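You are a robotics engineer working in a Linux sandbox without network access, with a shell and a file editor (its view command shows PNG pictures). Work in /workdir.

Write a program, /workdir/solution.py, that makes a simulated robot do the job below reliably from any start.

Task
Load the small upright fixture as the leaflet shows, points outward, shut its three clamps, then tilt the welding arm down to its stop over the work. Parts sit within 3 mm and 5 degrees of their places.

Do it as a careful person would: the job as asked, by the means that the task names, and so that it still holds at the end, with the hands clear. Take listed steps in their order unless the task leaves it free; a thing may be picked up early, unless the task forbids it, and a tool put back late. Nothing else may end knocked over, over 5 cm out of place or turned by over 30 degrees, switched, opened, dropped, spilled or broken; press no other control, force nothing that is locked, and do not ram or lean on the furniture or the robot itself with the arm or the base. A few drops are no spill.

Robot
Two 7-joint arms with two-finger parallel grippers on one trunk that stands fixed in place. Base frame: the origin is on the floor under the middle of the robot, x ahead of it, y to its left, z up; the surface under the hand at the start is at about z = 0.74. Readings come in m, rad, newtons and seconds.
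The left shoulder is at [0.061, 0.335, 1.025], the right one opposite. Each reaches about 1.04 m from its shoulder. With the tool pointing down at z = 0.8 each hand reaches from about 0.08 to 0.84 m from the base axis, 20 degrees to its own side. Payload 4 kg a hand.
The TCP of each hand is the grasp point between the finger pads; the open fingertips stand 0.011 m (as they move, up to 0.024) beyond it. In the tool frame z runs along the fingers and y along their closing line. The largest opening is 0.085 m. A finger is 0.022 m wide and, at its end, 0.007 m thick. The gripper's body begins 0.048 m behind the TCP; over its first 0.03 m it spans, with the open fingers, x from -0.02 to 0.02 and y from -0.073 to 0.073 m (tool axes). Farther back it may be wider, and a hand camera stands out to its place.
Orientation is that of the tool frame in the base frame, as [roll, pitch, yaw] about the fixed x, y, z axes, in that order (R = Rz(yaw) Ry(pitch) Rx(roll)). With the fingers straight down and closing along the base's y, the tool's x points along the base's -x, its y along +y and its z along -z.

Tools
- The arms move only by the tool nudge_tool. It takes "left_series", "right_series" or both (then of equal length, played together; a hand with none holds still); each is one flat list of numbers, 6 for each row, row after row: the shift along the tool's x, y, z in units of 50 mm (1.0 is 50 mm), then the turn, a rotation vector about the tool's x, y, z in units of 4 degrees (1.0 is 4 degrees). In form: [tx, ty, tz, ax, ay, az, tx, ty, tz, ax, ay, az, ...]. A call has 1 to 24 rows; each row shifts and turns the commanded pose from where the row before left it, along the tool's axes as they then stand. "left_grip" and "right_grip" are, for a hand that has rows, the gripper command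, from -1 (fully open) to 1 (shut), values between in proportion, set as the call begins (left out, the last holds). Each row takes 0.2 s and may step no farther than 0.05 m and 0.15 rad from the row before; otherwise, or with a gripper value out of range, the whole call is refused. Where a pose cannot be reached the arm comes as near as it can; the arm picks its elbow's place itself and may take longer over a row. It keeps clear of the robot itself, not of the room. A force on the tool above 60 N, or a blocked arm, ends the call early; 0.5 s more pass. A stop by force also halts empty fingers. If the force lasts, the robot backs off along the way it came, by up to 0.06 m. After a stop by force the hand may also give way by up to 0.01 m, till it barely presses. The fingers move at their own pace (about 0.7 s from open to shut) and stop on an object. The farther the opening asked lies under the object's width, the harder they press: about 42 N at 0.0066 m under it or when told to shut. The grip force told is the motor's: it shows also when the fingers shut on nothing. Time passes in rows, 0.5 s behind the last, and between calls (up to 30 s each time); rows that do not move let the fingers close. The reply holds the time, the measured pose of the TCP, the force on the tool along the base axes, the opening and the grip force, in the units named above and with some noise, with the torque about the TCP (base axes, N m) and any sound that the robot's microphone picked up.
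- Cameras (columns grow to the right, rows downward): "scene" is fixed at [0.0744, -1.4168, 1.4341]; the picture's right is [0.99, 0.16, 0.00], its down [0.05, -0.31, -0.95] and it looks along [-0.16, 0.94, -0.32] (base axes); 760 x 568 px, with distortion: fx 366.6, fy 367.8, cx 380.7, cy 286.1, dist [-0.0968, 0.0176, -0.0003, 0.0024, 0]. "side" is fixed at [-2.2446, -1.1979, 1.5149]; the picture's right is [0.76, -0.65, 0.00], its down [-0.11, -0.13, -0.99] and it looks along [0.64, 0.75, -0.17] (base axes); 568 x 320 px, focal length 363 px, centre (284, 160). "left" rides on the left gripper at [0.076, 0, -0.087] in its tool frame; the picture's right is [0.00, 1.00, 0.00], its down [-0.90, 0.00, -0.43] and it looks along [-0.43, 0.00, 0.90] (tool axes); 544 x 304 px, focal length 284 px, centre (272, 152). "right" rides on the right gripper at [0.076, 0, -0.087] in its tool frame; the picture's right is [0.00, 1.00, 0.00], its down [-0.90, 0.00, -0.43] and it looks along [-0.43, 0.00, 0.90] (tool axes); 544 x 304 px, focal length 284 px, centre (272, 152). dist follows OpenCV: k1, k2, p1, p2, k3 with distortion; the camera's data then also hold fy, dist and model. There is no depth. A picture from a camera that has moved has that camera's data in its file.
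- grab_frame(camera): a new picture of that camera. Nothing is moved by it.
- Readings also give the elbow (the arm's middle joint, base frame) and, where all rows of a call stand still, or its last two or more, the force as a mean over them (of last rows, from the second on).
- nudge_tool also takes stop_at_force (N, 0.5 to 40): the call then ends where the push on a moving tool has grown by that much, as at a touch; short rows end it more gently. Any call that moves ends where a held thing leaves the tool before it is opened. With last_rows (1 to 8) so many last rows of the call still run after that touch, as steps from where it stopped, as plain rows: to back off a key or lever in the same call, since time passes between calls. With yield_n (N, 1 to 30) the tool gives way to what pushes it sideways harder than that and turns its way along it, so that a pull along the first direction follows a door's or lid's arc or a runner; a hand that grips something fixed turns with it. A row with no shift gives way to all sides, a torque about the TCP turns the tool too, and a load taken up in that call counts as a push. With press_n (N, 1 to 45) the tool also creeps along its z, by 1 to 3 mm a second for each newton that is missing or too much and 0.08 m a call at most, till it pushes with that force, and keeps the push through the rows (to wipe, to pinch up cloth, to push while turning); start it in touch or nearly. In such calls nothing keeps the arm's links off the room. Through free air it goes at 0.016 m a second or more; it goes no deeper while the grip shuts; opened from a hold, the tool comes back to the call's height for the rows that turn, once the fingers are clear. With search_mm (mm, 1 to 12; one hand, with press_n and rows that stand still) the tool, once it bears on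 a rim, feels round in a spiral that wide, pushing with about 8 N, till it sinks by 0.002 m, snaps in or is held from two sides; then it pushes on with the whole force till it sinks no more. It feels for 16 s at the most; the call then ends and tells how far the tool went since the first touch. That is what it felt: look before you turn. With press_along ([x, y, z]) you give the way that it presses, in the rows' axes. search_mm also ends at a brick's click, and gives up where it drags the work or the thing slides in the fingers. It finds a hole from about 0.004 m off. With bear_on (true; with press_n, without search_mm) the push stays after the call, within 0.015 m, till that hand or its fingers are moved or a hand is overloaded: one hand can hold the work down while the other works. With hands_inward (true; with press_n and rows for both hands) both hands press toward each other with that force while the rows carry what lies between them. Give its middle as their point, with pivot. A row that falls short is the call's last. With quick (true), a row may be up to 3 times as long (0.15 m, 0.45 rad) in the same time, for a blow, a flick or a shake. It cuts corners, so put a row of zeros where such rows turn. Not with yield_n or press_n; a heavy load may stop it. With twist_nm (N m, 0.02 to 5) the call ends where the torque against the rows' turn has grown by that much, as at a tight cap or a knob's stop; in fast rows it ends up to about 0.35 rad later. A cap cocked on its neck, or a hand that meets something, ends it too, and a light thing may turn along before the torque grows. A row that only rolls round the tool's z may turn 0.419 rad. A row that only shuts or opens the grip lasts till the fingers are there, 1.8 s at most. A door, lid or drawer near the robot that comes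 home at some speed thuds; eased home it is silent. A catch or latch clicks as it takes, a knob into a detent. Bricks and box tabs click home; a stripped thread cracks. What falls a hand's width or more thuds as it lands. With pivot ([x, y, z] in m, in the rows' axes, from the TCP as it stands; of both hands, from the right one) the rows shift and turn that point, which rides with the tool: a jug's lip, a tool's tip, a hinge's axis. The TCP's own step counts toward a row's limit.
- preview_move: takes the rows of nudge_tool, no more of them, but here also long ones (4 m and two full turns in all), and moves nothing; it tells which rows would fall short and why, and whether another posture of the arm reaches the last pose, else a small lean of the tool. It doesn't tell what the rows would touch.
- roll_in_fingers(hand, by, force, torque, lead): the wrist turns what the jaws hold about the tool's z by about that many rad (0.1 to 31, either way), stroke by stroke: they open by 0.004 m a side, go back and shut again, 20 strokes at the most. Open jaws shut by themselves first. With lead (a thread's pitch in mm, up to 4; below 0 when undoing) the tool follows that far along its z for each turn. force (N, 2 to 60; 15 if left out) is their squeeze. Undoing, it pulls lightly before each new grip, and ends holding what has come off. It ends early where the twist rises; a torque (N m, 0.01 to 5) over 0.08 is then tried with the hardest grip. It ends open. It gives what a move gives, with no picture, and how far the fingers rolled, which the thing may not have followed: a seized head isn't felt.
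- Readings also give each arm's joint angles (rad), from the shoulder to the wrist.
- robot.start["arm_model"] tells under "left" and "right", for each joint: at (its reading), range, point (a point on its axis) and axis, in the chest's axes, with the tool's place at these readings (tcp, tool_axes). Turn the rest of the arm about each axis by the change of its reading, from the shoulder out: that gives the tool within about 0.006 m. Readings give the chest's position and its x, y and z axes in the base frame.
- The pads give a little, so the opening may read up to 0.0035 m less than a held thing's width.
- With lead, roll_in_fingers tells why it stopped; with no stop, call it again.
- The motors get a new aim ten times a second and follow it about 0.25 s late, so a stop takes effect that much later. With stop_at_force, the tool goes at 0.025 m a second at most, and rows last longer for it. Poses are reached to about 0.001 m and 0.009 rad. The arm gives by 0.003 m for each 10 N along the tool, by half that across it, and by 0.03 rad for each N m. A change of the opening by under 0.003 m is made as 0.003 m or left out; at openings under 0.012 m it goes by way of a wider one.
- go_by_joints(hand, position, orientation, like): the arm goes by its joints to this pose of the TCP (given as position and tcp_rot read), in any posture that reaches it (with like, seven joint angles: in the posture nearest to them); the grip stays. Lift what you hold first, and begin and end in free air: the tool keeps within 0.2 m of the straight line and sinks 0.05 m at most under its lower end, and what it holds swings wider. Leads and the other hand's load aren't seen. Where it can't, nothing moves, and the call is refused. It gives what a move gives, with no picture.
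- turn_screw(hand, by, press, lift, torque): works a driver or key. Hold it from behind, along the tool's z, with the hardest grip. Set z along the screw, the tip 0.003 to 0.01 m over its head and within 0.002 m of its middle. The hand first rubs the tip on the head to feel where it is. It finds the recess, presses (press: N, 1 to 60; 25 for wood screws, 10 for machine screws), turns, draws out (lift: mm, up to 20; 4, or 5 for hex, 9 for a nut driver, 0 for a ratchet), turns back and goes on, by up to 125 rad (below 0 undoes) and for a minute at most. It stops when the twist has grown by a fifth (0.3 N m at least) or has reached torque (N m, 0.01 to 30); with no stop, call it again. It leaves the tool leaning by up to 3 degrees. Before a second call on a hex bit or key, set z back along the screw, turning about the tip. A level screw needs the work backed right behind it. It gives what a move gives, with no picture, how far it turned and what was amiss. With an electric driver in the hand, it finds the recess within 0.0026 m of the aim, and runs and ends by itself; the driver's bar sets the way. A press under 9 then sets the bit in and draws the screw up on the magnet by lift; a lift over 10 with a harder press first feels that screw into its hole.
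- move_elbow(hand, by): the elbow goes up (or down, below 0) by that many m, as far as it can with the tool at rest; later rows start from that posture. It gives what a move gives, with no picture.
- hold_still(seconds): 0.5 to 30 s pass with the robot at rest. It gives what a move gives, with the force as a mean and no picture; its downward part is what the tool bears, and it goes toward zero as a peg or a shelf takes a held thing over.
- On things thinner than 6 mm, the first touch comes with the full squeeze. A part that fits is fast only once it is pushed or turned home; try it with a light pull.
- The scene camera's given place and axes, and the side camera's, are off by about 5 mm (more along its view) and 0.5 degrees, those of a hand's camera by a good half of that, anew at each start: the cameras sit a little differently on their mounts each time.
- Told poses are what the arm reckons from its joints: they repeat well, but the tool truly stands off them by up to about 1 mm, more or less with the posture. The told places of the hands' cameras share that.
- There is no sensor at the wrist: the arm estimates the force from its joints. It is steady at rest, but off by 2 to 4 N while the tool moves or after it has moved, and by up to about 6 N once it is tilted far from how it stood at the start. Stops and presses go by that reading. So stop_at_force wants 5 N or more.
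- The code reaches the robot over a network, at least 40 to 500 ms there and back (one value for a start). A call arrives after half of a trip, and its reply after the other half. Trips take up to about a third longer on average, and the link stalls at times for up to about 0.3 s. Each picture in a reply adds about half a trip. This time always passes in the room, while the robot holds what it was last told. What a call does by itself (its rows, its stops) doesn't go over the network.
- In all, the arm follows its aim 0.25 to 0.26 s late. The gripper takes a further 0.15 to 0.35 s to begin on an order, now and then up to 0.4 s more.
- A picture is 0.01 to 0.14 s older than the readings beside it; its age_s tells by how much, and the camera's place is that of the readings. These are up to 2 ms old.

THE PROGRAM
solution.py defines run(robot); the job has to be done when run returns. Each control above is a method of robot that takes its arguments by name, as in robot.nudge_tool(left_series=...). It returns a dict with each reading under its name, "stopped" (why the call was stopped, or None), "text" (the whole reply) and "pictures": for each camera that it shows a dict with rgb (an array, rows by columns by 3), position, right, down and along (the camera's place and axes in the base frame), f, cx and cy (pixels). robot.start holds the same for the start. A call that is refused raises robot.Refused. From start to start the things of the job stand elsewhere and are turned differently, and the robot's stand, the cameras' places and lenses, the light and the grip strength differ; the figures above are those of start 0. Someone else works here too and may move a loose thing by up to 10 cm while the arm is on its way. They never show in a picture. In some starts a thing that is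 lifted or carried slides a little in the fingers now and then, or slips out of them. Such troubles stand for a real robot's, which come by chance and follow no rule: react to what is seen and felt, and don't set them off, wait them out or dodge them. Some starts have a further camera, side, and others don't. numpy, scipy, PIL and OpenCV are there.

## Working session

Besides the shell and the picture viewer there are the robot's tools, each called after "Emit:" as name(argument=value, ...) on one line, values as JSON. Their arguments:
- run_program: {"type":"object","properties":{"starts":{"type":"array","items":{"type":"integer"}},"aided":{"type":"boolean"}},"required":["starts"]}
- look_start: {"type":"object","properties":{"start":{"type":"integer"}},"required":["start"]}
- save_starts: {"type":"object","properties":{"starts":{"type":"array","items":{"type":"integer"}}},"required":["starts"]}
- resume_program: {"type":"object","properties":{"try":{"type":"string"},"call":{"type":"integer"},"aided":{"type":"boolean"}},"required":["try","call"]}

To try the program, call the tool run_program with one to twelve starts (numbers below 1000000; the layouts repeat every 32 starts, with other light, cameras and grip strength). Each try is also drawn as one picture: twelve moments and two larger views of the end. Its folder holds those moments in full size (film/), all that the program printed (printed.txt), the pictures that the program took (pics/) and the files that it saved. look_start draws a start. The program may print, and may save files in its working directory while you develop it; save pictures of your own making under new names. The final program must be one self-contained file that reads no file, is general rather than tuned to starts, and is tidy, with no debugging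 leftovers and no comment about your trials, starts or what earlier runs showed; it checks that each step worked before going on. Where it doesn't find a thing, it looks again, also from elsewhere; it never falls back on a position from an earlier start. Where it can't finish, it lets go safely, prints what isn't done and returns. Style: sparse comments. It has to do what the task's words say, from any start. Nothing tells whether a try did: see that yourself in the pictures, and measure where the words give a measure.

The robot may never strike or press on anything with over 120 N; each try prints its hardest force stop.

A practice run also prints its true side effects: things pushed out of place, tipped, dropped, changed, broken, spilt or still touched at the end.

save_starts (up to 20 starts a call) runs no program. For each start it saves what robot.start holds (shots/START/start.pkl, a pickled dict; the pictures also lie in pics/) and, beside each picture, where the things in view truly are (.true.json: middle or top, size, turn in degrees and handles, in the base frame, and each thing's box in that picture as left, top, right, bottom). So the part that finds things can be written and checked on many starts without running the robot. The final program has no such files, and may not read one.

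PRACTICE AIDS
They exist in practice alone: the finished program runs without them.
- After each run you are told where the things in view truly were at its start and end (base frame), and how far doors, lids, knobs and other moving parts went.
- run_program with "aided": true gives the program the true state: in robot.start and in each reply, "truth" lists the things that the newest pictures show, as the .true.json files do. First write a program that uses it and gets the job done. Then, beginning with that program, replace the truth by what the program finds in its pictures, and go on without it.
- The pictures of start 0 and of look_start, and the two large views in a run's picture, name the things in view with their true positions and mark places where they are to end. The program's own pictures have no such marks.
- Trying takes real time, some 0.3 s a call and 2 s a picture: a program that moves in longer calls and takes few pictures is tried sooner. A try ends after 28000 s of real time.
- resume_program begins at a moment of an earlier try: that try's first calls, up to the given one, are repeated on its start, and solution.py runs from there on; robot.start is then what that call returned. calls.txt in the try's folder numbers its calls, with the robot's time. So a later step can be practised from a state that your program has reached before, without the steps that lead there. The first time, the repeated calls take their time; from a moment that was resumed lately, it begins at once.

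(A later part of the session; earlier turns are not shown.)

```bash
cd /workdir && cat dev/src/70_handle.py
```

```text
# ---------------------------------------------------------------- moving parts

@dataclass(eq=False)
class Place:
    """Where a part is to stand. It comes in by one of the ways, each a list of offsets, and is let go at one of
    the releases; both come with a cost. A place without a name is a spot on the bench."""
    name: str
    kind: Kind
    pose: np.ndarray
    ways: list
    releases: list
    slack: float = 30.  # how far above its release a part may bear on something
    play: float = 3.  # how far from its pose along x it may stand before it is clamped
    spread: float = 14.  # how far the fingers open
    lean: float = 95.  # how far the hand may lean from the vertical
    part: Part = None

    def fault(self, pose):
        """The distance and the angle by which a part is off this place."""
        offset = carry(pose, self.kind.middle) - carry(self.pose, self.kind.middle)
        return offset, min(apart(pose @ s, self.pose)[1] for s in self.kind.symmetries)

    def take(self, part):
        self.part, part.slot = part, self

    def holds(self, pose):
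        offset, angle = self.fault(pose)
        return (np.abs(offset) < (self.play, 4, 3)).all() and angle < 6


def fixture_slots():
    feet, uprights = [], []
    for name, side in (('right', -1), ('left', 1)):
        nest = shift(0, side * NEST_Y, NEST_Z)
        ways = [(0, [shift(-60, side * 3, 22), shift(z=9)]),
                (0.4, [shift(-75, side * 3, 20) @ about(nest[:3, 3], turn(y=20)), shift(-25, 0, 9), shift(z=8)]),
                (1, [shift(-85, side * 3, 12) @ about(nest[:3, 3], turn(y=12)), shift(-55, 0, 6), shift(z=6)])]
        feet.append(Place(name + ' foot', FOOT, nest, ways, [(0, nest)], slack=1.9, spread=8))
        pose = shift(z=5) @ nest @ turn(z=90 - 90 * side)
        ways = [(0, [shift(x, side * 1.5, z) for x, z in ((-70, 1), (-58, 30), (-1.5, 30))])]
        releases = [(0, shift(-0.3, side * 1.3) @ pose)]
        uprights.append(Place(name + ' upright', UPRIGHT, pose, ways, releases, slack=6, play=5, lean=32))
    # The hand only fits between the uprights leaning toward the robot, so the tube is set down on its near edge.
    releases = [(lean / 40 + abs(x + 7) / 10, shift(x, 0, 79) @ about((-8, 0, -8), turn(y=-lean)))
                for lean in (0, 6, 10, 14, 18, 22) for x in (-3, -5, -7, -9)]
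    ways = [(0, [shift(z=155), shift(z=132)])]
    return feet + uprights + [Place('cross tube', CROSS, shift(-1.6, 0, 79), ways, releases, slack=3, play=11, spread=6, lean=45)]


class Transfer(namedtuple('Transfer', 'arm grasp pick place release way route', defaults=[()])):
    """A part's move: the grasp in its frame, the tool's pose at the pick, and where and by which way it is let go."""

    @property
    def path(self):
        return [offset @ self.release @ self.grasp for offset in (*self.way, np.eye(4))]

    @property
    def approach(self):
        return [backed(self.pick, CLEAR), self.pick, shift(z=LIFT) @ self.pick]


LIFT = 15
Station = namedtuple('Station', 'place release way')


class Planner(Watch):
    """Chooses arms, grasps and spots on the bench that take a part to its slot, and the routes between them."""

    def __init__(self, robot):
        super().__init__(robot)
        self.failures = []

    def cramp(self, part, tools, steps, width, least):
        """The cost of the hand's nearness to other things over the steps(tools); infinite under the least clearance."""
        hand, obstacles, gap = hand_boxes(round(width)), self.obstacles([part])[:-1], np.full(len(tools), 12.)
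        for poses in steps(tools):
            live = np.flatnonzero(gap > least)
            for batch in np.array_split(live, 1 + len(live) // 1000) if len(live) else ():
                boxes = poses[batch, None] @ hand
                fingers, body = lowest(boxes[:, :10]), lowest(boxes[:, 10:])
                gap[batch] = np.min([gap[batch], gaps(boxes, obstacles, 12), 12 * (fingers > 1), body - 8], 0)
        return np.where(gap > least, 3 / np.maximum(gap, least), np.inf)

    def stretch(self, tools, lean):
        """A first guess at the cost of some tool poses, for each arm."""
        span = np.stack([arm.chain.span(inv(arm.base) @ tools) for arm in self.arms_in_use], -1)
        cost = np.maximum(0, 320 - span) / 60 + np.maximum(0, span - 660) / 80
        for k, arm in enumerate(self.arms_in_use):
            cost[..., k] += 0.2 * arm.parked + self.misgiving(arm, tools)
        able = (span > 258) & (span < 725) & (-tools[..., 2, 2, None] > np.cos(np.radians(lean)))
        return np.where(able, cost, np.inf)

    def misgiving(self, arm, tools):
        """The extra cost of poses near which something has failed before."""
        return sum(1.5 * (norm((tools - pose) * (60, 60, 60, 1), axis=(-2, -1)) < 20) for other, pose in self.failures if other is arm)

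    def picks(self, part, poses, grasps):
        """The costs, by pose, grasp and arm, of taking hold of a part."""
        tools = poses[:, None] @ grasps
        costs = self.stretch(tools, 53)
        able = np.isfinite(costs).any(2)
        costs[able] += self.cramp(part, tools[able], lambda t: (t, backed(t, CLEAR / 2), backed(t, CLEAR), shift(z=LIFT) @ t),
                                  part.kind.width + 14, 1.2)[:, None]
        return costs

    def stance(self, part, grasps):
        """The pose in which a part is best taken hold of, and the costs of that. Leaning fingers roll a lying tube onto an edge."""
        kind, poses = part.kind, [part.pose]
        axis = part.pose[:3, np.ptp(kind.points, axis=0).argmax()]
        if kind is not FOOT and abs(axis[2]) < 0.3:
            poses += [shift(z=kind.width / 11) @ about(part.middle, turn(*angle * axis)) @ part.pose for angle in (-12, 12)]
        costs = self.picks(part, np.array(poses), grasps)
        costs[1:] += 1.6
        best = costs.min((1, 2)).argmin()
        return poses[best], costs[best]

    def puts(self, part, place, grasps):
        """A place's stations and the costs, by station, grasp and arm, of putting a part there and drawing back."""
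        more, releases = map(np.array, zip(*place.releases))
        tools = releases[:, None] @ grasps
        reach = self.stretch(tools, place.lean) + more[:, None, None]
        able, stations, costs = np.isfinite(reach).any(2), [], []
        for cost, way in place.ways:
            offsets = dense([offset @ place.pose for offset in way] + [place.pose], 15, 5)[::-1] @ inv(place.pose)
            stations += [Station(place, release, way) for release in releases]
            costs.append(reach + cost)
            costs[-1][able] += self.cramp(part, tools[able], lambda t: (offset @ t for offset in offsets),
                                          part.kind.width + place.spread, 0.5)[:, None]
        return stations, np.concatenate(costs)

    def spots(self, part, goal):
        """The place made of free spots on the bench, on the way to a goal, at which a part can be set down."""
        kind, free = part.kind, self.free.astype(np.uint8)
        for b in np.concatenate([self.things([part]), self.clutter]):
            corners = np.stack(BENCH_GRID.index(carry(b, CORNERS))[::-1], 1).astype(np.int32)
            cv2.fillConvexPoly(free, cv2.convexHull(corners), 0)
        room, points = cv2.distanceTransform(free, cv2.DIST_L2, 3) * BENCH_GRID.cell, BENCH_GRID.points[::8, ::8]
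        cost = np.maximum(0, 85 - room[::8, ::8]) / 40 + np.maximum(0, 135 - brink(points)) / 120
        order = cost + (roundabout(points, part.middle) + roundabout(points, goal - (100, 0, 0))) / 500
        order[(room[::8, ::8] < 36) | (points[..., 0] > 190)] = np.inf
        rests = [max((rest @ s for rest in kind.rests for s in kind.symmetries), key=lambda r: r[2, :3] @ part.pose[2, :3])]
        releases = []
        for _ in range(16):
            k = np.unravel_index(order.argmin(), order.shape)
            if np.isfinite(order[k]):
                poses = (shift(*points[k]) @ turn(z=yaw) @ rest for yaw in range(0, 360, 30)
                         for rest in rests + [np.eye(4)] * (kind is UPRIGHT))
                topple = np.maximum(0, 110 - brink(points[k])) / 40
                releases += [(cost[k] + topple * (kind is UPRIGHT and pose[2, 2] > 0.9), pose) for pose in poses
                             if room[BENCH_GRID.index(carry(pose, kind.points))].min() > 12]
            order[norm(points - points[k], axis=2) < 60] = np.inf
        if not releases:
            raise NoWay('no free spot on the bench')
        return Place('', kind, np.eye(4), [(0, [shift(z=38)])], releases)

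    def plan(self, part, slot):
        """The first transfer on a part's way to its slot, with regrips if need be. Without a slot it is just set down."""
        kind, holder = part.kind, next((arm for arm in self.arms if arm.load is part), None)
        costs, grasps = kind.every_grasp([(np.inf, inv(holder.hold))] if holder else [])
        if holder:
            pose, first = part.pose, np.full((len(grasps), len(self.arms_in_use)), np.inf)
            first[0, self.arms_in_use.index(holder)] = 0
        else:
            pose, first = self.stance(part, grasps)
            first += costs[:, None]
        some, cheapest = np.argsort(first.min(1))[:1 if holder else 20], partial(self.cheapest, part, pose)
        if not slot:
            return cheapest(grasps[some], first[None, some], *self.puts(part, self.spots(part, part.middle), grasps[some]))
        goals, last = self.puts(part, slot, grasps)
        turns, count = np.array(kind.symmetries), len(grasps) // len(kind.symmetries)
        twins = norm((inv(turns)[:, None] @ turns)[:, :, None] - turns, axis=(3, 4)).argmin(2)
        goals = [goal._replace(release=goal.release @ s) for s in inv(turns) for goal in goals]
        last = np.concatenate([last[:, np.add.outer(twin * count, range(count)).ravel()] for twin in twins])
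        if direct := cheapest(grasps, first[None], goals, last, 30 if holder else 10):
            return direct
        some = np.unique(np.r_[some, np.argsort(last.min((0, 2)) + costs)[:30], np.argsort(costs)[:24]])
        spots, middle = self.puts(part, self.spots(part, slot.pose[:3, 3]), grasps[some])
        picks = self.picks(part, np.array([spot.release for spot in spots]), grasps[some]) + costs[some, None]
        return cheapest(grasps[some], np.r_[picks, first[None, some]], spots + goals, np.r_[middle, last[:, some]])

    def hemmed_in(self, slot):
        """The loose parts of other kinds that the hand could hardly get at once a slot is filled."""
        loose = [part for part in self.parts if not part.slot and part.kind is not slot.kind]
        self.parts.append(Part(slot.kind, slot.pose))
        costs = [self.stance(part, part.kind.every_grasp()[1])[1].min() for part in loose]
        log('   hemmed', np.array(costs))  # DEV
        self.parts.pop()
        return [part for part, cost in zip(loose, costs) if cost > 1.8]

    def cheapest(self, part, pose, grasps, picks, stations, puts, bound=999):
        """The first transfer of the best chain, if that costs less than a bound. Spots come first both in picks and in stations;
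        then follows the part's own pose in picks, and the goals in stations. Chains are tried out in the order of their
        guessed costs, and what one trial shows corrects the guesses for similar transfers."""
        start, releases = len(picks) - 1, np.array([station.release for station in stations])
        poses, nodes = np.r_[releases[:start], [pose]], np.where(np.arange(len(stations)) < start, np.arange(len(stations)), -1)
        ends = np.array([carry(station.way[0] @ station.release, part.kind.middle) for station in stations])
        ahead, edges = np.where(nodes < 0, 0, np.inf), []
        for sources, count in ((range(start), 12), (range(start), 12), ([start], 2000)):
            known = ahead.copy()
            for k in sources:
                turning = np.degrees(np.arccos(((releases[:, :3, :3] * poses[k, :3, :3]).sum((1, 2)) / 2 - 0.5).clip(-1, 1)))
                way = 3 + roundabout(ends, carry(poses[k], part.kind.middle)) / 350 + turning / 200
                guess = picks[k] + puts + way[:, None, None]
                for arm in range(picks.shape[2]):
                    total = (guess[..., arm] + known[:, None]).ravel()
                    best = [n for n in np.argpartition(total, min(count, total.size - 1))[:count] if np.isfinite(total[n])]
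                    edges += [(k, *divmod(n, len(grasps)), arm, guess[..., arm].flat[n]) for n in best]
                    if k < start:
                        ahead[k] = min(ahead[k], total.min())
        if not edges:
            return None
        *indices, cost = np.unique(edges, axis=0).T
        source, station, grasp, arm = np.array(indices, int)
        target, stage, trials, effort = nodes[station], np.zeros(len(cost), int), {}, 0
        traits = [(tools[:, :3, [0, 2, 3]] * (1, 1.6, 1 / 130)).reshape(-1, 9)
                  for tools in (poses[source] @ grasps[grasp], releases[station] @ grasps[grasp])]
        while effort < 700:
            doubted, to_go = cost + (2 - stage) * effort / 120, np.r_[np.full(start + 1, np.inf), 0]
            for _ in range(4):
                np.minimum.at(to_go, source, doubted + to_go[target])
            if to_go[start] > bound:
                break
            chain = []
            while not chain or target[chain[-1]] >= 0:
                chain.append(np.where(source == (target[chain[-1]] if chain else start), doubted + to_go[target], np.inf).argmin())
            e = min(chain[::-1], key=lambda e: stage[e])
            if stage[e] == 2:
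                log('   chain', effort, [(trials[e].arm.name, trials[e].release[:3, 3].round(), cost[e].round(1)) for e in chain])  # DEV
                return trials[chain[0]]
            held = source[e] == start and self.arms_in_use[arm[e]].load is part
            if stage[e] == 0:
                trials[e] = Transfer(self.arms_in_use[arm[e]], grasps[grasp[e]], poses[source[e]] @ grasps[grasp[e]], *stations[station[e]])
                surprise, causes = self.try_postures(trials[e], held)
            else:
                trials[e], surprise = self.try_route(part, trials[e], held)
                causes = (0, 1)
            log('   trial', stage[e], trials[e].arm.name, pp(trials[e].pick @ inv(DOWN)), pp(trials[e].path[-1] @ inv(DOWN)), cost[e].round(1), round(surprise, 1), causes)  # DEV
            likeness = np.exp(-sum(((traits[k] - traits[k][e]) ** 2).sum(1) for k in causes)) * (arm == arm[e]) * (stage <= stage[e])
            cost = np.maximum(1, cost + likeness * min(surprise, 4) / 2)
            cost[e] += surprise - min(surprise, 4) / 2
            effort += 1 + stage[e] * (8 if surprise < np.inf else 24)
            stage[e] += 1
        return None

    def least_strain(self, arm, path, from_here=False):
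        if from_here:
            return self.strain(arm, arm.joints[None], dense(path, 45, 10), self.surroundings(arm))[0][0]
        postures = self.postures(arm, path, planning=True)
        return postures[0][0] if postures else np.inf

    def try_postures(self, transfer, held):
        """How much more awkward than usual a transfer is for the arm, and at which of its ends."""
        arm, path = transfer.arm, transfer.path
        apiece = 0 if held else self.least_strain(arm, transfer.approach), self.least_strain(arm, path)
        if max(apiece) == np.inf:
            return np.inf, [np.argmax(apiece)]
        lattice = Lattice(shift(z=30) @ transfer.pick, path[0], np.zeros(3), (0, 0, 1))
        in_one = (self.least_strain(arm, [transfer.pick, *lattice.sketch(turned), *path], held) + k
                  for k, turned in enumerate(lattice.turns))
        return next((total for total in in_one if total < 4 + max(apiece)), 4 + max(apiece)) - 0.7, (0, 1)

    def try_route(self, part, transfer, held):
        """A transfer with its route, and how much worse than usual that is."""
        arm, start = transfer.arm, transfer.pick if held else transfer.approach[-1]
        q = [arm.joints] if held else [q for _, q in self.postures(arm, transfer.approach[::-1], planning=True)]
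        route = q and self.route(arm, np.array(q), start, transfer.path, part, inv(transfer.grasp), planning=True)
        if not route:
            return transfer, np.inf
        usual = 0.5 + roundabout(start[:3, 3], transfer.path[0][:3, 3]) / 200 + transfer.path[0][2, 3] / 120
        return transfer._replace(route=route.poses), (route.cost - usual) / 2


def squared(hold):
    """A part's pose in the hand once the pads have centred it and turned its nearest face to them."""
    axis = hold[:3, np.abs(hold[1, :3]).argmax()]
    spin = np.degrees(np.cross(axis * np.sign(axis[1]), (0, 1, 0)))
    hold = about(PADS, turn(*spin)) @ hold
    return shift(y=-hold[1, 3]) @ hold


class Handler(Planner):
    """Picks and places."""

    def pick(self, part, plan):
        """Takes hold of a part, unless it turns out to lie otherwise than the plan assumes."""
        arm, kind, reach = plan.arm, part.kind, inv(part.pose) @ plan.pick
        self.inspect(arm, part, plan.pick, [*plan.approach, *plan.route, *plan.path])
        distance, angle = apart(plan.pick, part.pose @ reach)
        if distance > 6 or angle > 5:
            return
        arm.grip(kind.width + 14)
        self.travel(arm, [*plan._replace(pick=part.pose @ reach).approach, *plan.route, *plan.path])
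        self.tag = 'confirm ' + kind.name  # DEV
        self.locate(part, [self.snap(arm)], 6, glimpse=True)
        lying, tool = part.pose, part.pose @ reach
        arm.go([backed(tool, 12)], step=5, touch=10)
        arm.go([backed(tool, 4)], step=3, touch=8, trim=True)
        arm.move([tool], step=2, touch=8, trim=True)
        if apart(arm.tool, tool)[0] > 3:
            raise Setback('the fingers met something')
        arm.grip(0)
        if abs(arm.width - kind.width + 1) > 3:
            raise Lost(part, 'was not between the fingers')
        arm.load, arm.hold, arm.down = part, squared(inv(arm.tool) @ tool @ inv(plan.grasp)), -arm.tool[2, :3]
        rest = arm.tool @ arm.hold
        arm.go([shift(z=LIFT) @ arm.tool], step=5, touch=20)
        self.check_hold(arm)
        slide, pivot = apart(inv(arm.hold) @ shift(*PADS), plan.grasp @ shift(*PADS))
        if slide > 7.5 or pivot > 9:
            self.lower(arm, rest)
            self.let_go(arm, lying, 14)
            arm.go([backed(arm.tool, CLEAR)], step=5, touch=12)

    def lower(self, arm, release, slack=0.):
        """Lowers the load until it bears on something; returns how far above its release that is."""
        tool, height = release @ inv(arm.hold), arm.load.middle[2] - carry(release, arm.load.kind.middle)[2]
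        arm.go([shift(z=height) @ tool], step=3, touch=10)
        stops = [z for z in (height - 4, height - 9, 12, 6) if 5 < z < height - 3]
        for z in sorted(stops, reverse=True) + [-3, -8, -14]:
            for _ in range(3):
                before = arm.tool[2, 3]
                trouble = arm.move([shift(z=z) @ tool], step=2 if before - tool[2, 3] < 45 else 4, touch=7, trim=True)
                arm.mind_load()
                height = arm.tool[2, 3] - tool[2, 3]
                if not trouble or height < slack or before - arm.tool[2, 3] < 0.7:
                    break
            if trouble:
                log('lowered to', round(height, 2))  # DEV
                return height
        arm.hold = inv(tool) @ shift(z=10) @ release
        raise Setback('nothing bears the part')

    @staticmethod
    def let_go(arm, release, spread):
        part, arm.load = arm.load, None
        part.pose = shift(*(part.middle - carry(release, part.kind.middle))[:2]) @ release
        arm.grip(part.kind.width + spread)

    def refitted(self, plan):
        """The plan for the hold as it now is, if the hand still fits."""
        arm, place = plan.arm, plan.place
        route = [arm.tool, *(pose @ inv(arm.hold @ plan.grasp) for pose in plan.route[1:])]
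        plan = plan._replace(grasp=inv(arm.hold), route=route)
        same_way = replace(place, ways=[(0, plan.way)], releases=[(0, plan.release)])
        return plan if np.isfinite(self.puts(arm.load, same_way, plan.grasp[None])[1]).any() else None

    def passable(self, plan):
        """Whether the arm, as it now stands with its load, can go a plan's route and path."""
        arm = plan.arm
        gap = gaps(dense(plan.route, 10, 3)[:, None] @ arm.boxes(), self.surroundings(arm), 9)
        return gap.min() > min(3, gap[0] - 1, gap[-1] - 1) and self.least_strain(arm, [*plan.route, *plan.path], True) < np.inf

    def put(self, plan):
        """Brings the load to its place and lets go, unless it has slid so far that the plan no longer holds."""
        arm, place, part = plan.arm, plan.place, plan.arm.load
        self.drive(arm, plan.route)
        for k in range(len(plan.way)):
            if k:
                arm.go([plan.path[k]], step=5, touch=10)
            if 0 < k < len(plan.way) - 1 and arm.dangling:
                continue
            self.check_hold(arm)
            if (plan := self.refitted(plan)) is None:
                return
            if apart(arm.tool, plan.path[k])[0] > 2:
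                arm.go([plan.path[k]], step=4, touch=10)
        for x, y in [(0, 0), (0, 0), (0, 1.3), (0, -1.3), (1.3, 0), (-1.3, 0)]:
            if self.lower(arm, shift(x, y) @ plan.release, place.slack * bool(place.name)) < place.slack:
                break
            arm.go([shift(z=12) @ arm.tool], step=4)
            self.check_hold(arm)
        else:
            arm.go([plan.way[-1] @ plan.release @ inv(arm.hold)], step=5, touch=15)
            raise Setback(f'the {part.kind.name} does not go home')
        self.let_go(arm, plan.release, place.spread)
        if place.name:
            place.take(part)
        arm.go([offset @ arm.tool for offset in plan.way[::-1]], step=5, touch=12)
        if place.name:
            self.settle(arm, place)

    def settle(self, arm, slot):
        """Checks how a part stands in its slot after it was let go."""
        self.tag = 'settle ' + slot.kind.name  # DEV
        slot.part.pose = shift(*(slot.part.middle - carry(slot.pose, slot.kind.middle))[:2]) @ slot.pose
        self.check_slot(slot, [self.snap(arm)], glimpse=True)

    def check_slot(self, slot, views, glimpse=False):
        """Checks a part in its slot. If the views leave a doubt, a closer look from two sides decides."""
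        part, expected = slot.part, slot.part.pose
        with suppress(Lost):
            self.locate(part, views, 4, tilt=1, shade=0.7, glimpse=glimpse)
            log('slot', slot.name, *slot.fault(part.pose))  # DEV
            if slot.holds(part.pose):
                return
        part.pose = expected
        self.examine(part)
        log('slot again', slot.name, *slot.fault(part.pose))  # DEV
        if not slot.holds(part.pose):
            part.slot = slot.part = None
            raise Setback(f'the {slot.name} does not sit right')
```

```bash
cd /workdir && cat dev/src/80_job.py dev/src/65_look.py
```

```text
# ---------------------------------------------------------------- the job

class Job(Handler):
    def __init__(self, robot):
        super().__init__(robot)
        self.slots, self.intent, self.lost, self.checked = fixture_slots(), None, None, False

    def next_transfer(self, slot):
        """The part to be moved for a slot's sake, and its transfer."""
        held = [arm.load for arm in self.arms if arm.load]
        loose = sorted((p for p in self.parts if p.kind is slot.kind and not p.slot), key=lambda p: self.remoteness(p, slot))
        intent, self.intent = self.intent, None
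        if held and intent and (plan := self.refitted(intent)) and self.passable(plan):
            return held[0], plan
        if held:
            wishes = [(held[0], slot)] * (held[0].kind is slot.kind) + [(held[0], None)]
        else:
            wishes = [(part, None) for part in self.hemmed_in(slot) if slot.kind is UPRIGHT] + [(part, slot) for part in loose]
        for part, goal in wishes:
            if plan := self.plan(part, goal):
                return part, plan
        raise NoWay(f'no way to move the {slot.kind.name} on')

    def fill(self, slot):
        """One step toward having a slot's part in it."""
        part, plan = self.next_transfer(slot)
        log('PUT' if plan.arm.load else 'PICK', slot.name, plan.arm.name, plan.place.name or None, 0, pp(plan.pick @ inv(DOWN)), pp(plan.release))  # DEV
        pose = plan.path[-1] if plan.arm.load else plan.pick
        try:
            if plan.arm.load:
                self.put(plan)
            else:
                self.pick(part, plan)
                self.intent = plan.arm.load and plan
        except Setback:
            self.failures.append((plan.arm, pose))
            raise

    @staticmethod
    def remoteness(part, slot):
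        return norm(part.middle - slot.pose[:3, 3]) - 10 * part.middle[2]

    def check_slots(self):
        """Looks at all the parts in the fixture from two sides."""
        self.tag = 'check'  # DEV
        points = np.concatenate([carry(slot.pose, [(-15, 0, 0), 2 * slot.kind.middle - (15, 0, 0)]) for slot in self.slots])
        views = [self.look_with_either(points, 330, heading=heading, elevation=42) for heading in (20, -20)]
        self.checked = True
        for slot in self.slots[:1:-1]:
            self.check_slot(slot, views)

    def choose(self, paths, width, lever):
        """The roomiest and easiest of some (cost, path) for the hand at a lever, and the arm for it."""
        obstacles, best = self.obstacles([lever]), (np.inf, None, None)
        for cost, path in paths:
            gap = gaps(dense(path, 10, 5)[:, None] @ hand_boxes(width), obstacles, 15).min()
            for arm in self.arms_in_use if gap > 3 else ():
                total = cost + 6 / gap + 0.5 * arm.parked + self.misgiving(arm, path[0])
                if total < best[0]:
                    best = min(best, (total + self.least_strain(arm, path), arm, path), key=lambda option: option[0])
        if best[1] is None:
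            raise NoWay(f'the {lever.name} is out of reach')
        self.failures.append((best[1], best[2][0]))
        return best[1:]

    def shut(self, lever):
        """Pushes a clamp's grip round with the closed fingertips until it has snapped over and bears on its stop."""
        def tool(tips, lean, yaw):
            return shift(*tips) @ turn(y=-lean) @ turn(z=yaw) @ DOWN @ shift(z=-tip(0))

        angles, paths = np.arange(-10, 112, 10), []
        for lean in (0, 12, 24):
            if lever is self.clamps[2]:
                arc = [carry(lever.pose(a), (42, -15, 0)) for a in angles[1:]]
                paths += [(lean / 20, [tool(p, lean, yaw) for p in [arc[0] + (18, 0, 0), *arc, arc[-1] - (2, 0, 4)]])
                          for yaw in (90, -90)]
            else:
                way = -np.sign(lever.hinge[1, 3])
                paths += [(abs(lean - 12) / 40 + abs(share - 0.7) + flip / 300,
                           [tool(carry(lever.pose(a), (46, -20, 0)) - (0, 0, 10), lean, flip + way * share * (a + 10)) for a in angles])
                          for share in (0.7, 0.45) for flip in (0, 180)]
        arm, path = self.choose([(cost, [backed(path[0], 45), *path]) for cost, path in paths], 0, lever)
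        self.travel(arm, path)
        self.tag = 'before ' + lever.name  # DEV
        self.snap(arm)
        arm.grip(0)
        arm.go(path[1:2], step=5, touch=10)
        if not arm.move(path[2:-3], step=4, touch=25):
            arm.move(path[-3:], step=2, touch=10)
        reached = min(range(len(path)), key=lambda k: apart(path[k], arm.tool)[0])
        lever.angle = min(lever.travel, 10 * reached)
        back = path[max(1, min(reached - 1, len(path) - 5))]
        arm.go([back, backed(back, 45)], step=8, touch=20)
        lever.angle = self.lever_angle(arm, lever)
        lever.home = lever.angle > lever.travel - 10

    def tilt(self, lever):
        """Leads the welding arm by its handle down to its stop."""
        def tool(angle, lean, share, yaw):
            return shift(*lever.grip(angle)) @ turn(y=-lean - share * angle) @ turn(z=yaw) @ DOWN @ shift(z=-8)

        angles = [lever.angle, *np.arange(lever.angle + 4, 48, 4), max(48, lever.angle), 58]
        paths = [(abs(share - 0.5) + abs(lean - 10) / 60 + yaw / 300, [tool(a, lean, share, yaw) for a in angles])
                 for lean in (-10, 0, 10, 22, 35) for share in (0.7, 0.5, 0.3) for yaw in (0, 180)]
        arm, path = self.choose([(cost, [backed(path[0], 55), *path]) for cost, path in paths], 50, lever)
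        self.travel(arm, path)
        arm.grip(50)
        self.tag = 'before ' + lever.name  # DEV
        self.snap(arm)
        arm.go(path[1:2], step=5, touch=10)
        arm.grip(0)
        borne = 19 < arm.width < 30 and (arm.move(path[2:-1], step=5, touch=20) or arm.move(path[-1:], step=2, touch=11))
        borne = borne and arm.width > 21
        x, y, _ = carry(inv(lever.hinge), carry(arm.tool, (0, 0, 8)))
        lever.angle = felt = math.degrees(math.atan2(y, x))
        arm.grip(50)
        arm.go([backed(arm.tool, 55)], step=8, touch=20)
        lever.angle = self.lever_angle(arm, lever)
        log('felt', felt)  # DEV
        lever.home = bool(borne) and felt > lever.travel - 2 and lever.angle > lever.travel - 4

    def to_do(self):
        """The steps that remain, in the leaflet's order."""
        steps = [(f'find the {self.lost.kind.name}', self.search)] if self.lost else []
        steps += [(f'load the {slot.name}', partial(self.fill, slot)) for slot in self.slots if not slot.part]
        steps += [('check the parts', self.check_slots)] * (not self.checked)
        steps += [(f'shut the {lever.name}', partial(self.shut, lever)) for lever in self.clamps if not lever.home]
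        return steps + [('tilt the welding arm', partial(self.tilt, self.welder))] * (not self.welder.home)

    def forget(self, part):
        """Lets go of a part that has been moved or has fallen; till it is found the hands keep above it."""
        for arm in self.arms:
            if not arm.parked and arm.width < part.kind.width + 8:
                arm.grip(part.kind.width + 14)
        self.draw_back()
        self.parts.remove(part)
        if part.slot:
            part.slot.part = None
        self.lost, self.floor = part, FLOOR + np.ptp(part.kind.points[:, 2])

    def search(self):
        seats = [slot for slot in self.slots if slot.kind is self.lost.kind and not slot.part]
        self.find_again(self.lost, [self.lost.pose, *(slot.pose for slot in seats)])
        self.lost, self.floor, found = None, FLOOR, self.parts[-1]
        for slot in seats:
            if found.kind is not FOOT and slot.holds(found.pose):
                slot.take(found)

    def work(self):
        views = self.find_fixture()
        self.find_parts(views)
        self.map_bench(views)
        tries = Counter()
        while self.to_do():
            name, step = self.to_do()[0]
            tries[name] += 1
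            if tries[name] > (40 if name.startswith(('load', 'find')) else 4):
                return
            try:
                step()
            except Lost as lost:
                print(f'{name}: {lost}')
                log('SETBACK', lost)  # DEV
                self.forget(lost.part)
            except Setback as setback:
                print(f'{name}: {setback}')
                log('SETBACK', setback)  # DEV
                tries[name] += 3 * name.startswith(('load', 'find'))
                self.draw_back()

    def leave(self):
        """Sets down what is still held and takes both hands out of the way."""
        for arm in sorted(self.arms_in_use, key=lambda arm: arm.parked):
            for _ in range(3):
                with suppress(Setback):
                    if arm.load and (plan := self.plan(arm.load, None)):
                        self.put(plan)
            with suppress(Setback):
                self.park(arm)


def run(robot):
    job = Job(robot)
    try:
        job.work()
    except (Missing, Setback) as trouble:
        print(trouble)
        log('GIVING UP', trouble)  # DEV
    except Exception:  # DEV
        save_shots(robot)  # DEV
        raise  # DEV
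    job.leave()
    left = [name for name, _ in job.to_do()]
    print('Not done: ' + ', '.join(left) + '.' if left else 'The fixture is loaded and clamped, the welding arm is down.')
    save_shots(robot)  # DEV
    def look(self, arm, points, distance, heading=0., like=None, then=(), but=None, elevation=68):
        """A picture of some points from about a distance and a heading, or with the hand turned about as in 'like';
        if possible in a posture that can go on through the poses in 'then'."""
        points = np.atleast_2d(points)
        middle, blockers, obstacles = points.mean(0), self.blockers(but), self.obstacles()
        wanted = [] if like is None else [(like @ arm.mount)[:3, :3]]
        wanted += [(turn(z=heading + a) @ turn(y=e - 65) @ DOWN @ arm.mount)[:3, :3]
                   for a in range(0, 360, 30) for e in (elevation, elevation - 17, elevation + 17)]
        options = []
        for axes, far in itertools.product(wanted, (1, 1.25, 0.85, 1.6, 2)):
            camera = frame(axes, middle) @ turn(x=-7) @ shift(z=-distance * far)
            seen = carry(inv(camera), points)
            seen = (np.abs(seen[:, :2] / seen[:, 2:] - (0, -0.12)) < (0.85, 0.38)).all(1) & ~hidden(points, camera[:3, 3], blockers)
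            cost = apart(frame(axes), frame(wanted[0]))[1] / 90 + 2 * abs(far - 1) + 5 * (1 - seen.mean())
            options.append((cost, camera @ inv(arm.mount)))
        options.sort(key=lambda option: option[0])
        tools = (tool for _, tool in options if gaps((tool @ hand_boxes(round(OPEN)))[None], obstacles, 25)[0] >= 24
                 and self.postures(arm, [tool], planning=True))
        for tool in itertools.islice(tools, 3):
            try:
                self.travel(arm, [tool, *then] if self.postures(arm, [tool, *then], planning=True) else [tool])
            except Setback:
                self.draw_back()
                continue
            if arm.width < OPEN - 3:
                arm.grip(OPEN)
            return self.snap(arm)
        raise NoWay('no place to look from')

    def look_with_either(self, points, distance, **options):
        """The same with the working hand or, if that cannot get there, with the other."""
        *others, last = sorted(self.arms_in_use, key=lambda arm: arm.parked)
        for arm in others:
            with suppress(NoWay):
                return self.look(arm, points, distance, **options)
        return self.look(last, points, distance, **options)

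    def find_fixture(self):
        """Ties both arms and their cameras to the fixture; returns the views that were taken for it."""
        views = [View(arm, self.robot.start['pictures'][arm.name]) for arm in self.arms]
        pose, score = spot_fixture(views, self.clamps)
        for yaw, arm in itertools.product((0, 30, -30), self.arms):
            if score > 0.65:
                break
            arm.move([arm.base @ shift(*arm.told[:2, 3], 1230) @ turn(z=yaw) @ DOWN])
            views.append(self.snap(arm))
            pose, score = spot_fixture(views, self.clamps)
        if score < 0.45:
            raise Missing('the fixture was not found')
        for arm in self.arms:
            arm.base = arm.mean_base = inv(pose) @ arm.base
        for arm in self.arms[::-1]:
            for k, (x, y, heading) in enumerate(((0, 60, 15), (60, 150, 75), (0, 0, 0), (0, 40, 40))):
                if not arm.calibrated:
                    with suppress(NoWay):
                        views.append(self.look(arm, (x, arm.side * y, 30), 440, -arm.side * heading))
                    if k:
                        self.calibrate(arm, [view for view in views if view.arm is arm])
        self.arms_in_use = [arm for arm in self.arms if arm.calibrated]
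        if not self.arms_in_use:
            raise Missing('the fixture could not be made out')
        return [view for view in views if view.arm.calibrated]

    def map_bench(self, views):
        """Marks where the bench is bare, but for the parts, and what else stands on it."""
        odd = []
        for view in views:
            known = self.open_pixels(view) & ~view.cover([carry(b, CORNERS) for p in self.parts for b in p.boxes()], 3)
            odd.append(np.where(np.abs(view.warm - view.arm.wood - 0.07) > 0.33, 1., -1.) * known)
        self.free = self.hull(views, odd, 0) < -0.5
        for part in self.parts:
            offsets = carry(inv(part.pose), BENCH_GRID.level(part.middle[2])) - part.kind.middle
            self.free |= (np.abs(offsets) < np.ptp(part.kind.points, axis=0) / 2 + 25).all(2)
        self.free &= on_bench(BENCH_GRID.points)
        tops = ((self.hull(views, odd, 18) > 0.4) & on_bench(BENCH_GRID.points)).astype(np.uint8)
        boxes = [BEYOND]
        for outline in cv2.findContours(cv2.morphologyEx(tops, cv2.MORPH_OPEN, np.ones((6, 6))), cv2.RETR_EXTERNAL,
                                        cv2.CHAIN_APPROX_SIMPLE)[0]:
            centre, (a, b), yaw = cv2.minAreaRect(BENCH_GRID.points[outline[:, 0, 1], outline[:, 0, 0]].astype(np.float32))
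            boxes.append(shift(*centre) @ turn(z=yaw) @ box(-a / 2 - 2, a / 2 + 2, -b / 2 - 2, b / 2 + 2, 0, 25))
        self.clutter = np.array(boxes)
        log('clutter', [(b[:2, 3].round(), norm(b[:3, :2], axis=0).round()) for b in boxes[1:]])  # DEV

    def missing(self):
        return [kind for kind, count in NEEDED.items() if sum(part.kind is kind for part in self.parts) < count]

    def adopt(self, parts):
        for part in parts:
            if part.kind in self.missing() and all(gaps(part.boxes()[None], p.boxes(), 1)[0] > -4 for p in self.parts):
                self.parts.append(part)
                self.clutter = self.clutter[gaps(self.clutter, part.boxes(), 1) > -4]
                log('part', part.kind.name, pp(part.pose), log_truth(self, part))  # DEV

    def survey(self, views, stops, distance=400, elevation=68):
        """Looks at some stops (x, y, heading) on the bench, and adds to the views, until all the parts have turned up."""
        self.tag = 'survey'  # DEV
        for x, y, heading in stops:
            if self.missing():
                with suppress(NoWay):
                    views.append(self.look_with_either((x, y, 0), distance, heading=heading, elevation=elevation))
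                    for some in (views, views[-1:])[len(views) < 2:]:
                        self.adopt(self.find_lying(some, self.missing()))

    def find_parts(self, views):
        self.adopt(self.find_lying(views, self.missing()))
        self.survey(views, ROUND)
        if self.missing():
            raise Missing(f'the {self.missing()[0].name} was not found')

    def find_again(self, lost, seats):
        """Looks for a part, first round where it was last and at some seats that it may have dropped into."""
        x, y, _ = lost.middle
        side = math.copysign(1, -y)
        rounds = (([(x, y, 0), (x, y, 70 * side)], 400, 68), ([(x, y, 30), (x, y, -30)], 320, 48),
                  ([(x + 80, y, 110 * side), (x, y, -70 * side)], 340, 60))
        views = []
        for stops, distance, elevation in rounds:
            self.survey(views, stops, distance, elevation)
            for part in self.find_astray(views[-3:], lost, seats) if views and self.missing() else ():
                self.adopt([part])
                try:
                    self.examine(part)
                except Setback:
                    self.parts = [other for other in self.parts if other is not part]
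        self.find_parts(views)

    def locate(self, part, views, reach, tilt=0.3, shade=0.3, glimpse=False):
        """Finds a part anew within reach of where it is thought to be; unless it is a glimpse, whichever way round."""
        kind, middle = part.kind, part.middle
        poses = np.concatenate([nearby(Part(kind, way), reach) for way in ([part.pose] if glimpse else ways_of(kind, part.pose))])
        borne, whole = sum(view.within(self.open_pixels(view, part)).scan(kind.edges, inv(view.pose) @ poses) for view in views)
        fits = [self.fit_part(part, pose, views, (reach / 4, reach / 4, tilt, tilt, tilt, reach / 4), (4, 2.5, 1.5), shade)
                for pose in [part.pose, *leaders(poses, borne - whole / 2, kind.points, 10)]]
        fit = max(fits, key=lambda fit: fit.evidence + 1.5 * (apart(fit.pose, part.pose)[1] < 30)
                  - 3 * norm(carry(fit.pose, kind.middle) - middle) / reach)
        log('locate', kind.name, change(part.pose, fit.pose), round(fit.support, 2), round(fit.weight), [round(f.evidence) for f in fits], end=' ')  # DEV
        part.pose = fit.pose
        log(pp(part.pose), log_truth(self, part))  # DEV
        if fit.evidence < -3 if glimpse else fit.support < 0.5:
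            raise Lost(part)

    def inspect(self, arm, part, like, then):
        """Takes a good look at a loose part before the hand closes in on it."""
        self.tag = 'inspect ' + part.kind.name  # DEV
        view = self.look(arm, part.outline(), part.viewing_distance(), like=like, then=then, but=part)
        self.locate(part, [view], 12)

    def examine(self, part):
        """Takes a close look at a part from two sides, without assuming that it lies level."""
        self.tag = 'examine ' + part.kind.name  # DEV
        views = [self.look_with_either(part.outline(), part.viewing_distance(), heading=heading, but=part, elevation=45)
                 for heading in (25, -25)]
        self.locate(part, views, 8, tilt=2, shade=0.7)

    def check_hold(self, arm):
        """Measures how the load sits in the fingers."""
        arm.mind_load()
        self.tag = 'hold ' + arm.load.kind.name  # DEV
        before = arm.hold  # DEV
        arm.hold, arm.down = self.fit_hold(arm, self.snap(arm)), -arm.tool[2, :3]
        arm.load.pose = arm.tool @ arm.hold
        log('hold', (carry(arm.hold @ inv(before), PADS) - PADS), change(before, arm.hold)[3:], log_truth(self, arm.load))  # DEV
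        arm.mind_load()

    @staticmethod
    def fit_hold(arm, view):
        """A load can slide downward between the pads and turn about their closing line."""
        kind, to_camera = arm.load.kind, inv(arm.mount @ arm.lens)

        def fitted(hold):
            sighting = Sighting(view, kind.edges, lambda x: to_camera @ about(PADS, twist(x)) @ hold, kind.shades, 0.7)
            x = align([sighting], (1.5, 0.3, 1.5, 0.3, 1.5, 0.3), (4, 3, 2, 1.5))
            return Match(about(PADS, twist(x)) @ hold, [sighting])

        def merit(fit):
            slide, pivot = apart(inv(arm.hold) @ shift(*PADS), inv(fit.pose) @ shift(*PADS))
            return fit.evidence - slide / 5 - pivot / 3 + 2 * (fit is fits[0])

        downs = unit(np.array([arm.down, -arm.tool[2, :3], arm.down - arm.tool[2, :3]]) * (1, 0, 1))
        slides = np.array([down * slide + np.cross(down, (0, side, 0))
                           for down in downs for slide in np.arange(-3, 31, 1.5) for side in (-3.6, -1.8, 0, 1.8, 3.6)])
        pivots = np.arange(-24, 25, 2)
        holds = np.array([shift(*slide) for slide in slides])[:, None] @ [about(PADS, turn(y=a)) @ arm.hold for a in pivots]
        holds, odds = holds.reshape(-1, 4, 4), np.add.outer(norm(slides, axis=1), 2 * np.abs(pivots)).ravel() / 200
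        borne, whole = view.scan(kind.edges, to_camera @ holds)
        fits = [fitted(hold) for hold in [arm.hold, *leaders(holds, borne / (whole + 2) - odds, kind.points, 10, 3)]]
        log('   fits', [(round(merit(f)), round(f.support, 1)) for f in fits])  # DEV
        return max(fits, key=merit).pose

    def lever_angle(self, arm, lever):
        """Looks where a lever's coloured grip stands."""
        self.tag = 'after ' + lever.name  # DEV
        angles = np.arange(-15, lever.travel + 16)
        points = np.array([carry(lever.pose(a), [(lever.radius + r, 0, 0) for r in range(-9, 10, 3)]) for a in angles])
        view = self.look(arm, points[15:-15:8, 3], 170 + lever.radius, like=arm.tool, but=lever)
        pixels = view.project(carry(inv(view.pose), points)).astype(np.float32)
        shown = cv2.remap(view.colour(lever.colour).astype(np.float32), pixels, None, cv2.INTER_LINEAR).mean(1)
        shown *= np.abs(angles - angles[shown.argmax()]) < 700 / lever.radius
        log('lever', lever.name, round(shown.max(), 2), np.average(angles, weights=shown + 1e-9).round(1), lever_now(self))  # DEV
        if shown.max() < 0.3:
            raise Setback(f'the {lever.name} is not to be seen')
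        return float(np.average(angles, weights=shown).clip(0, lever.travel))
```

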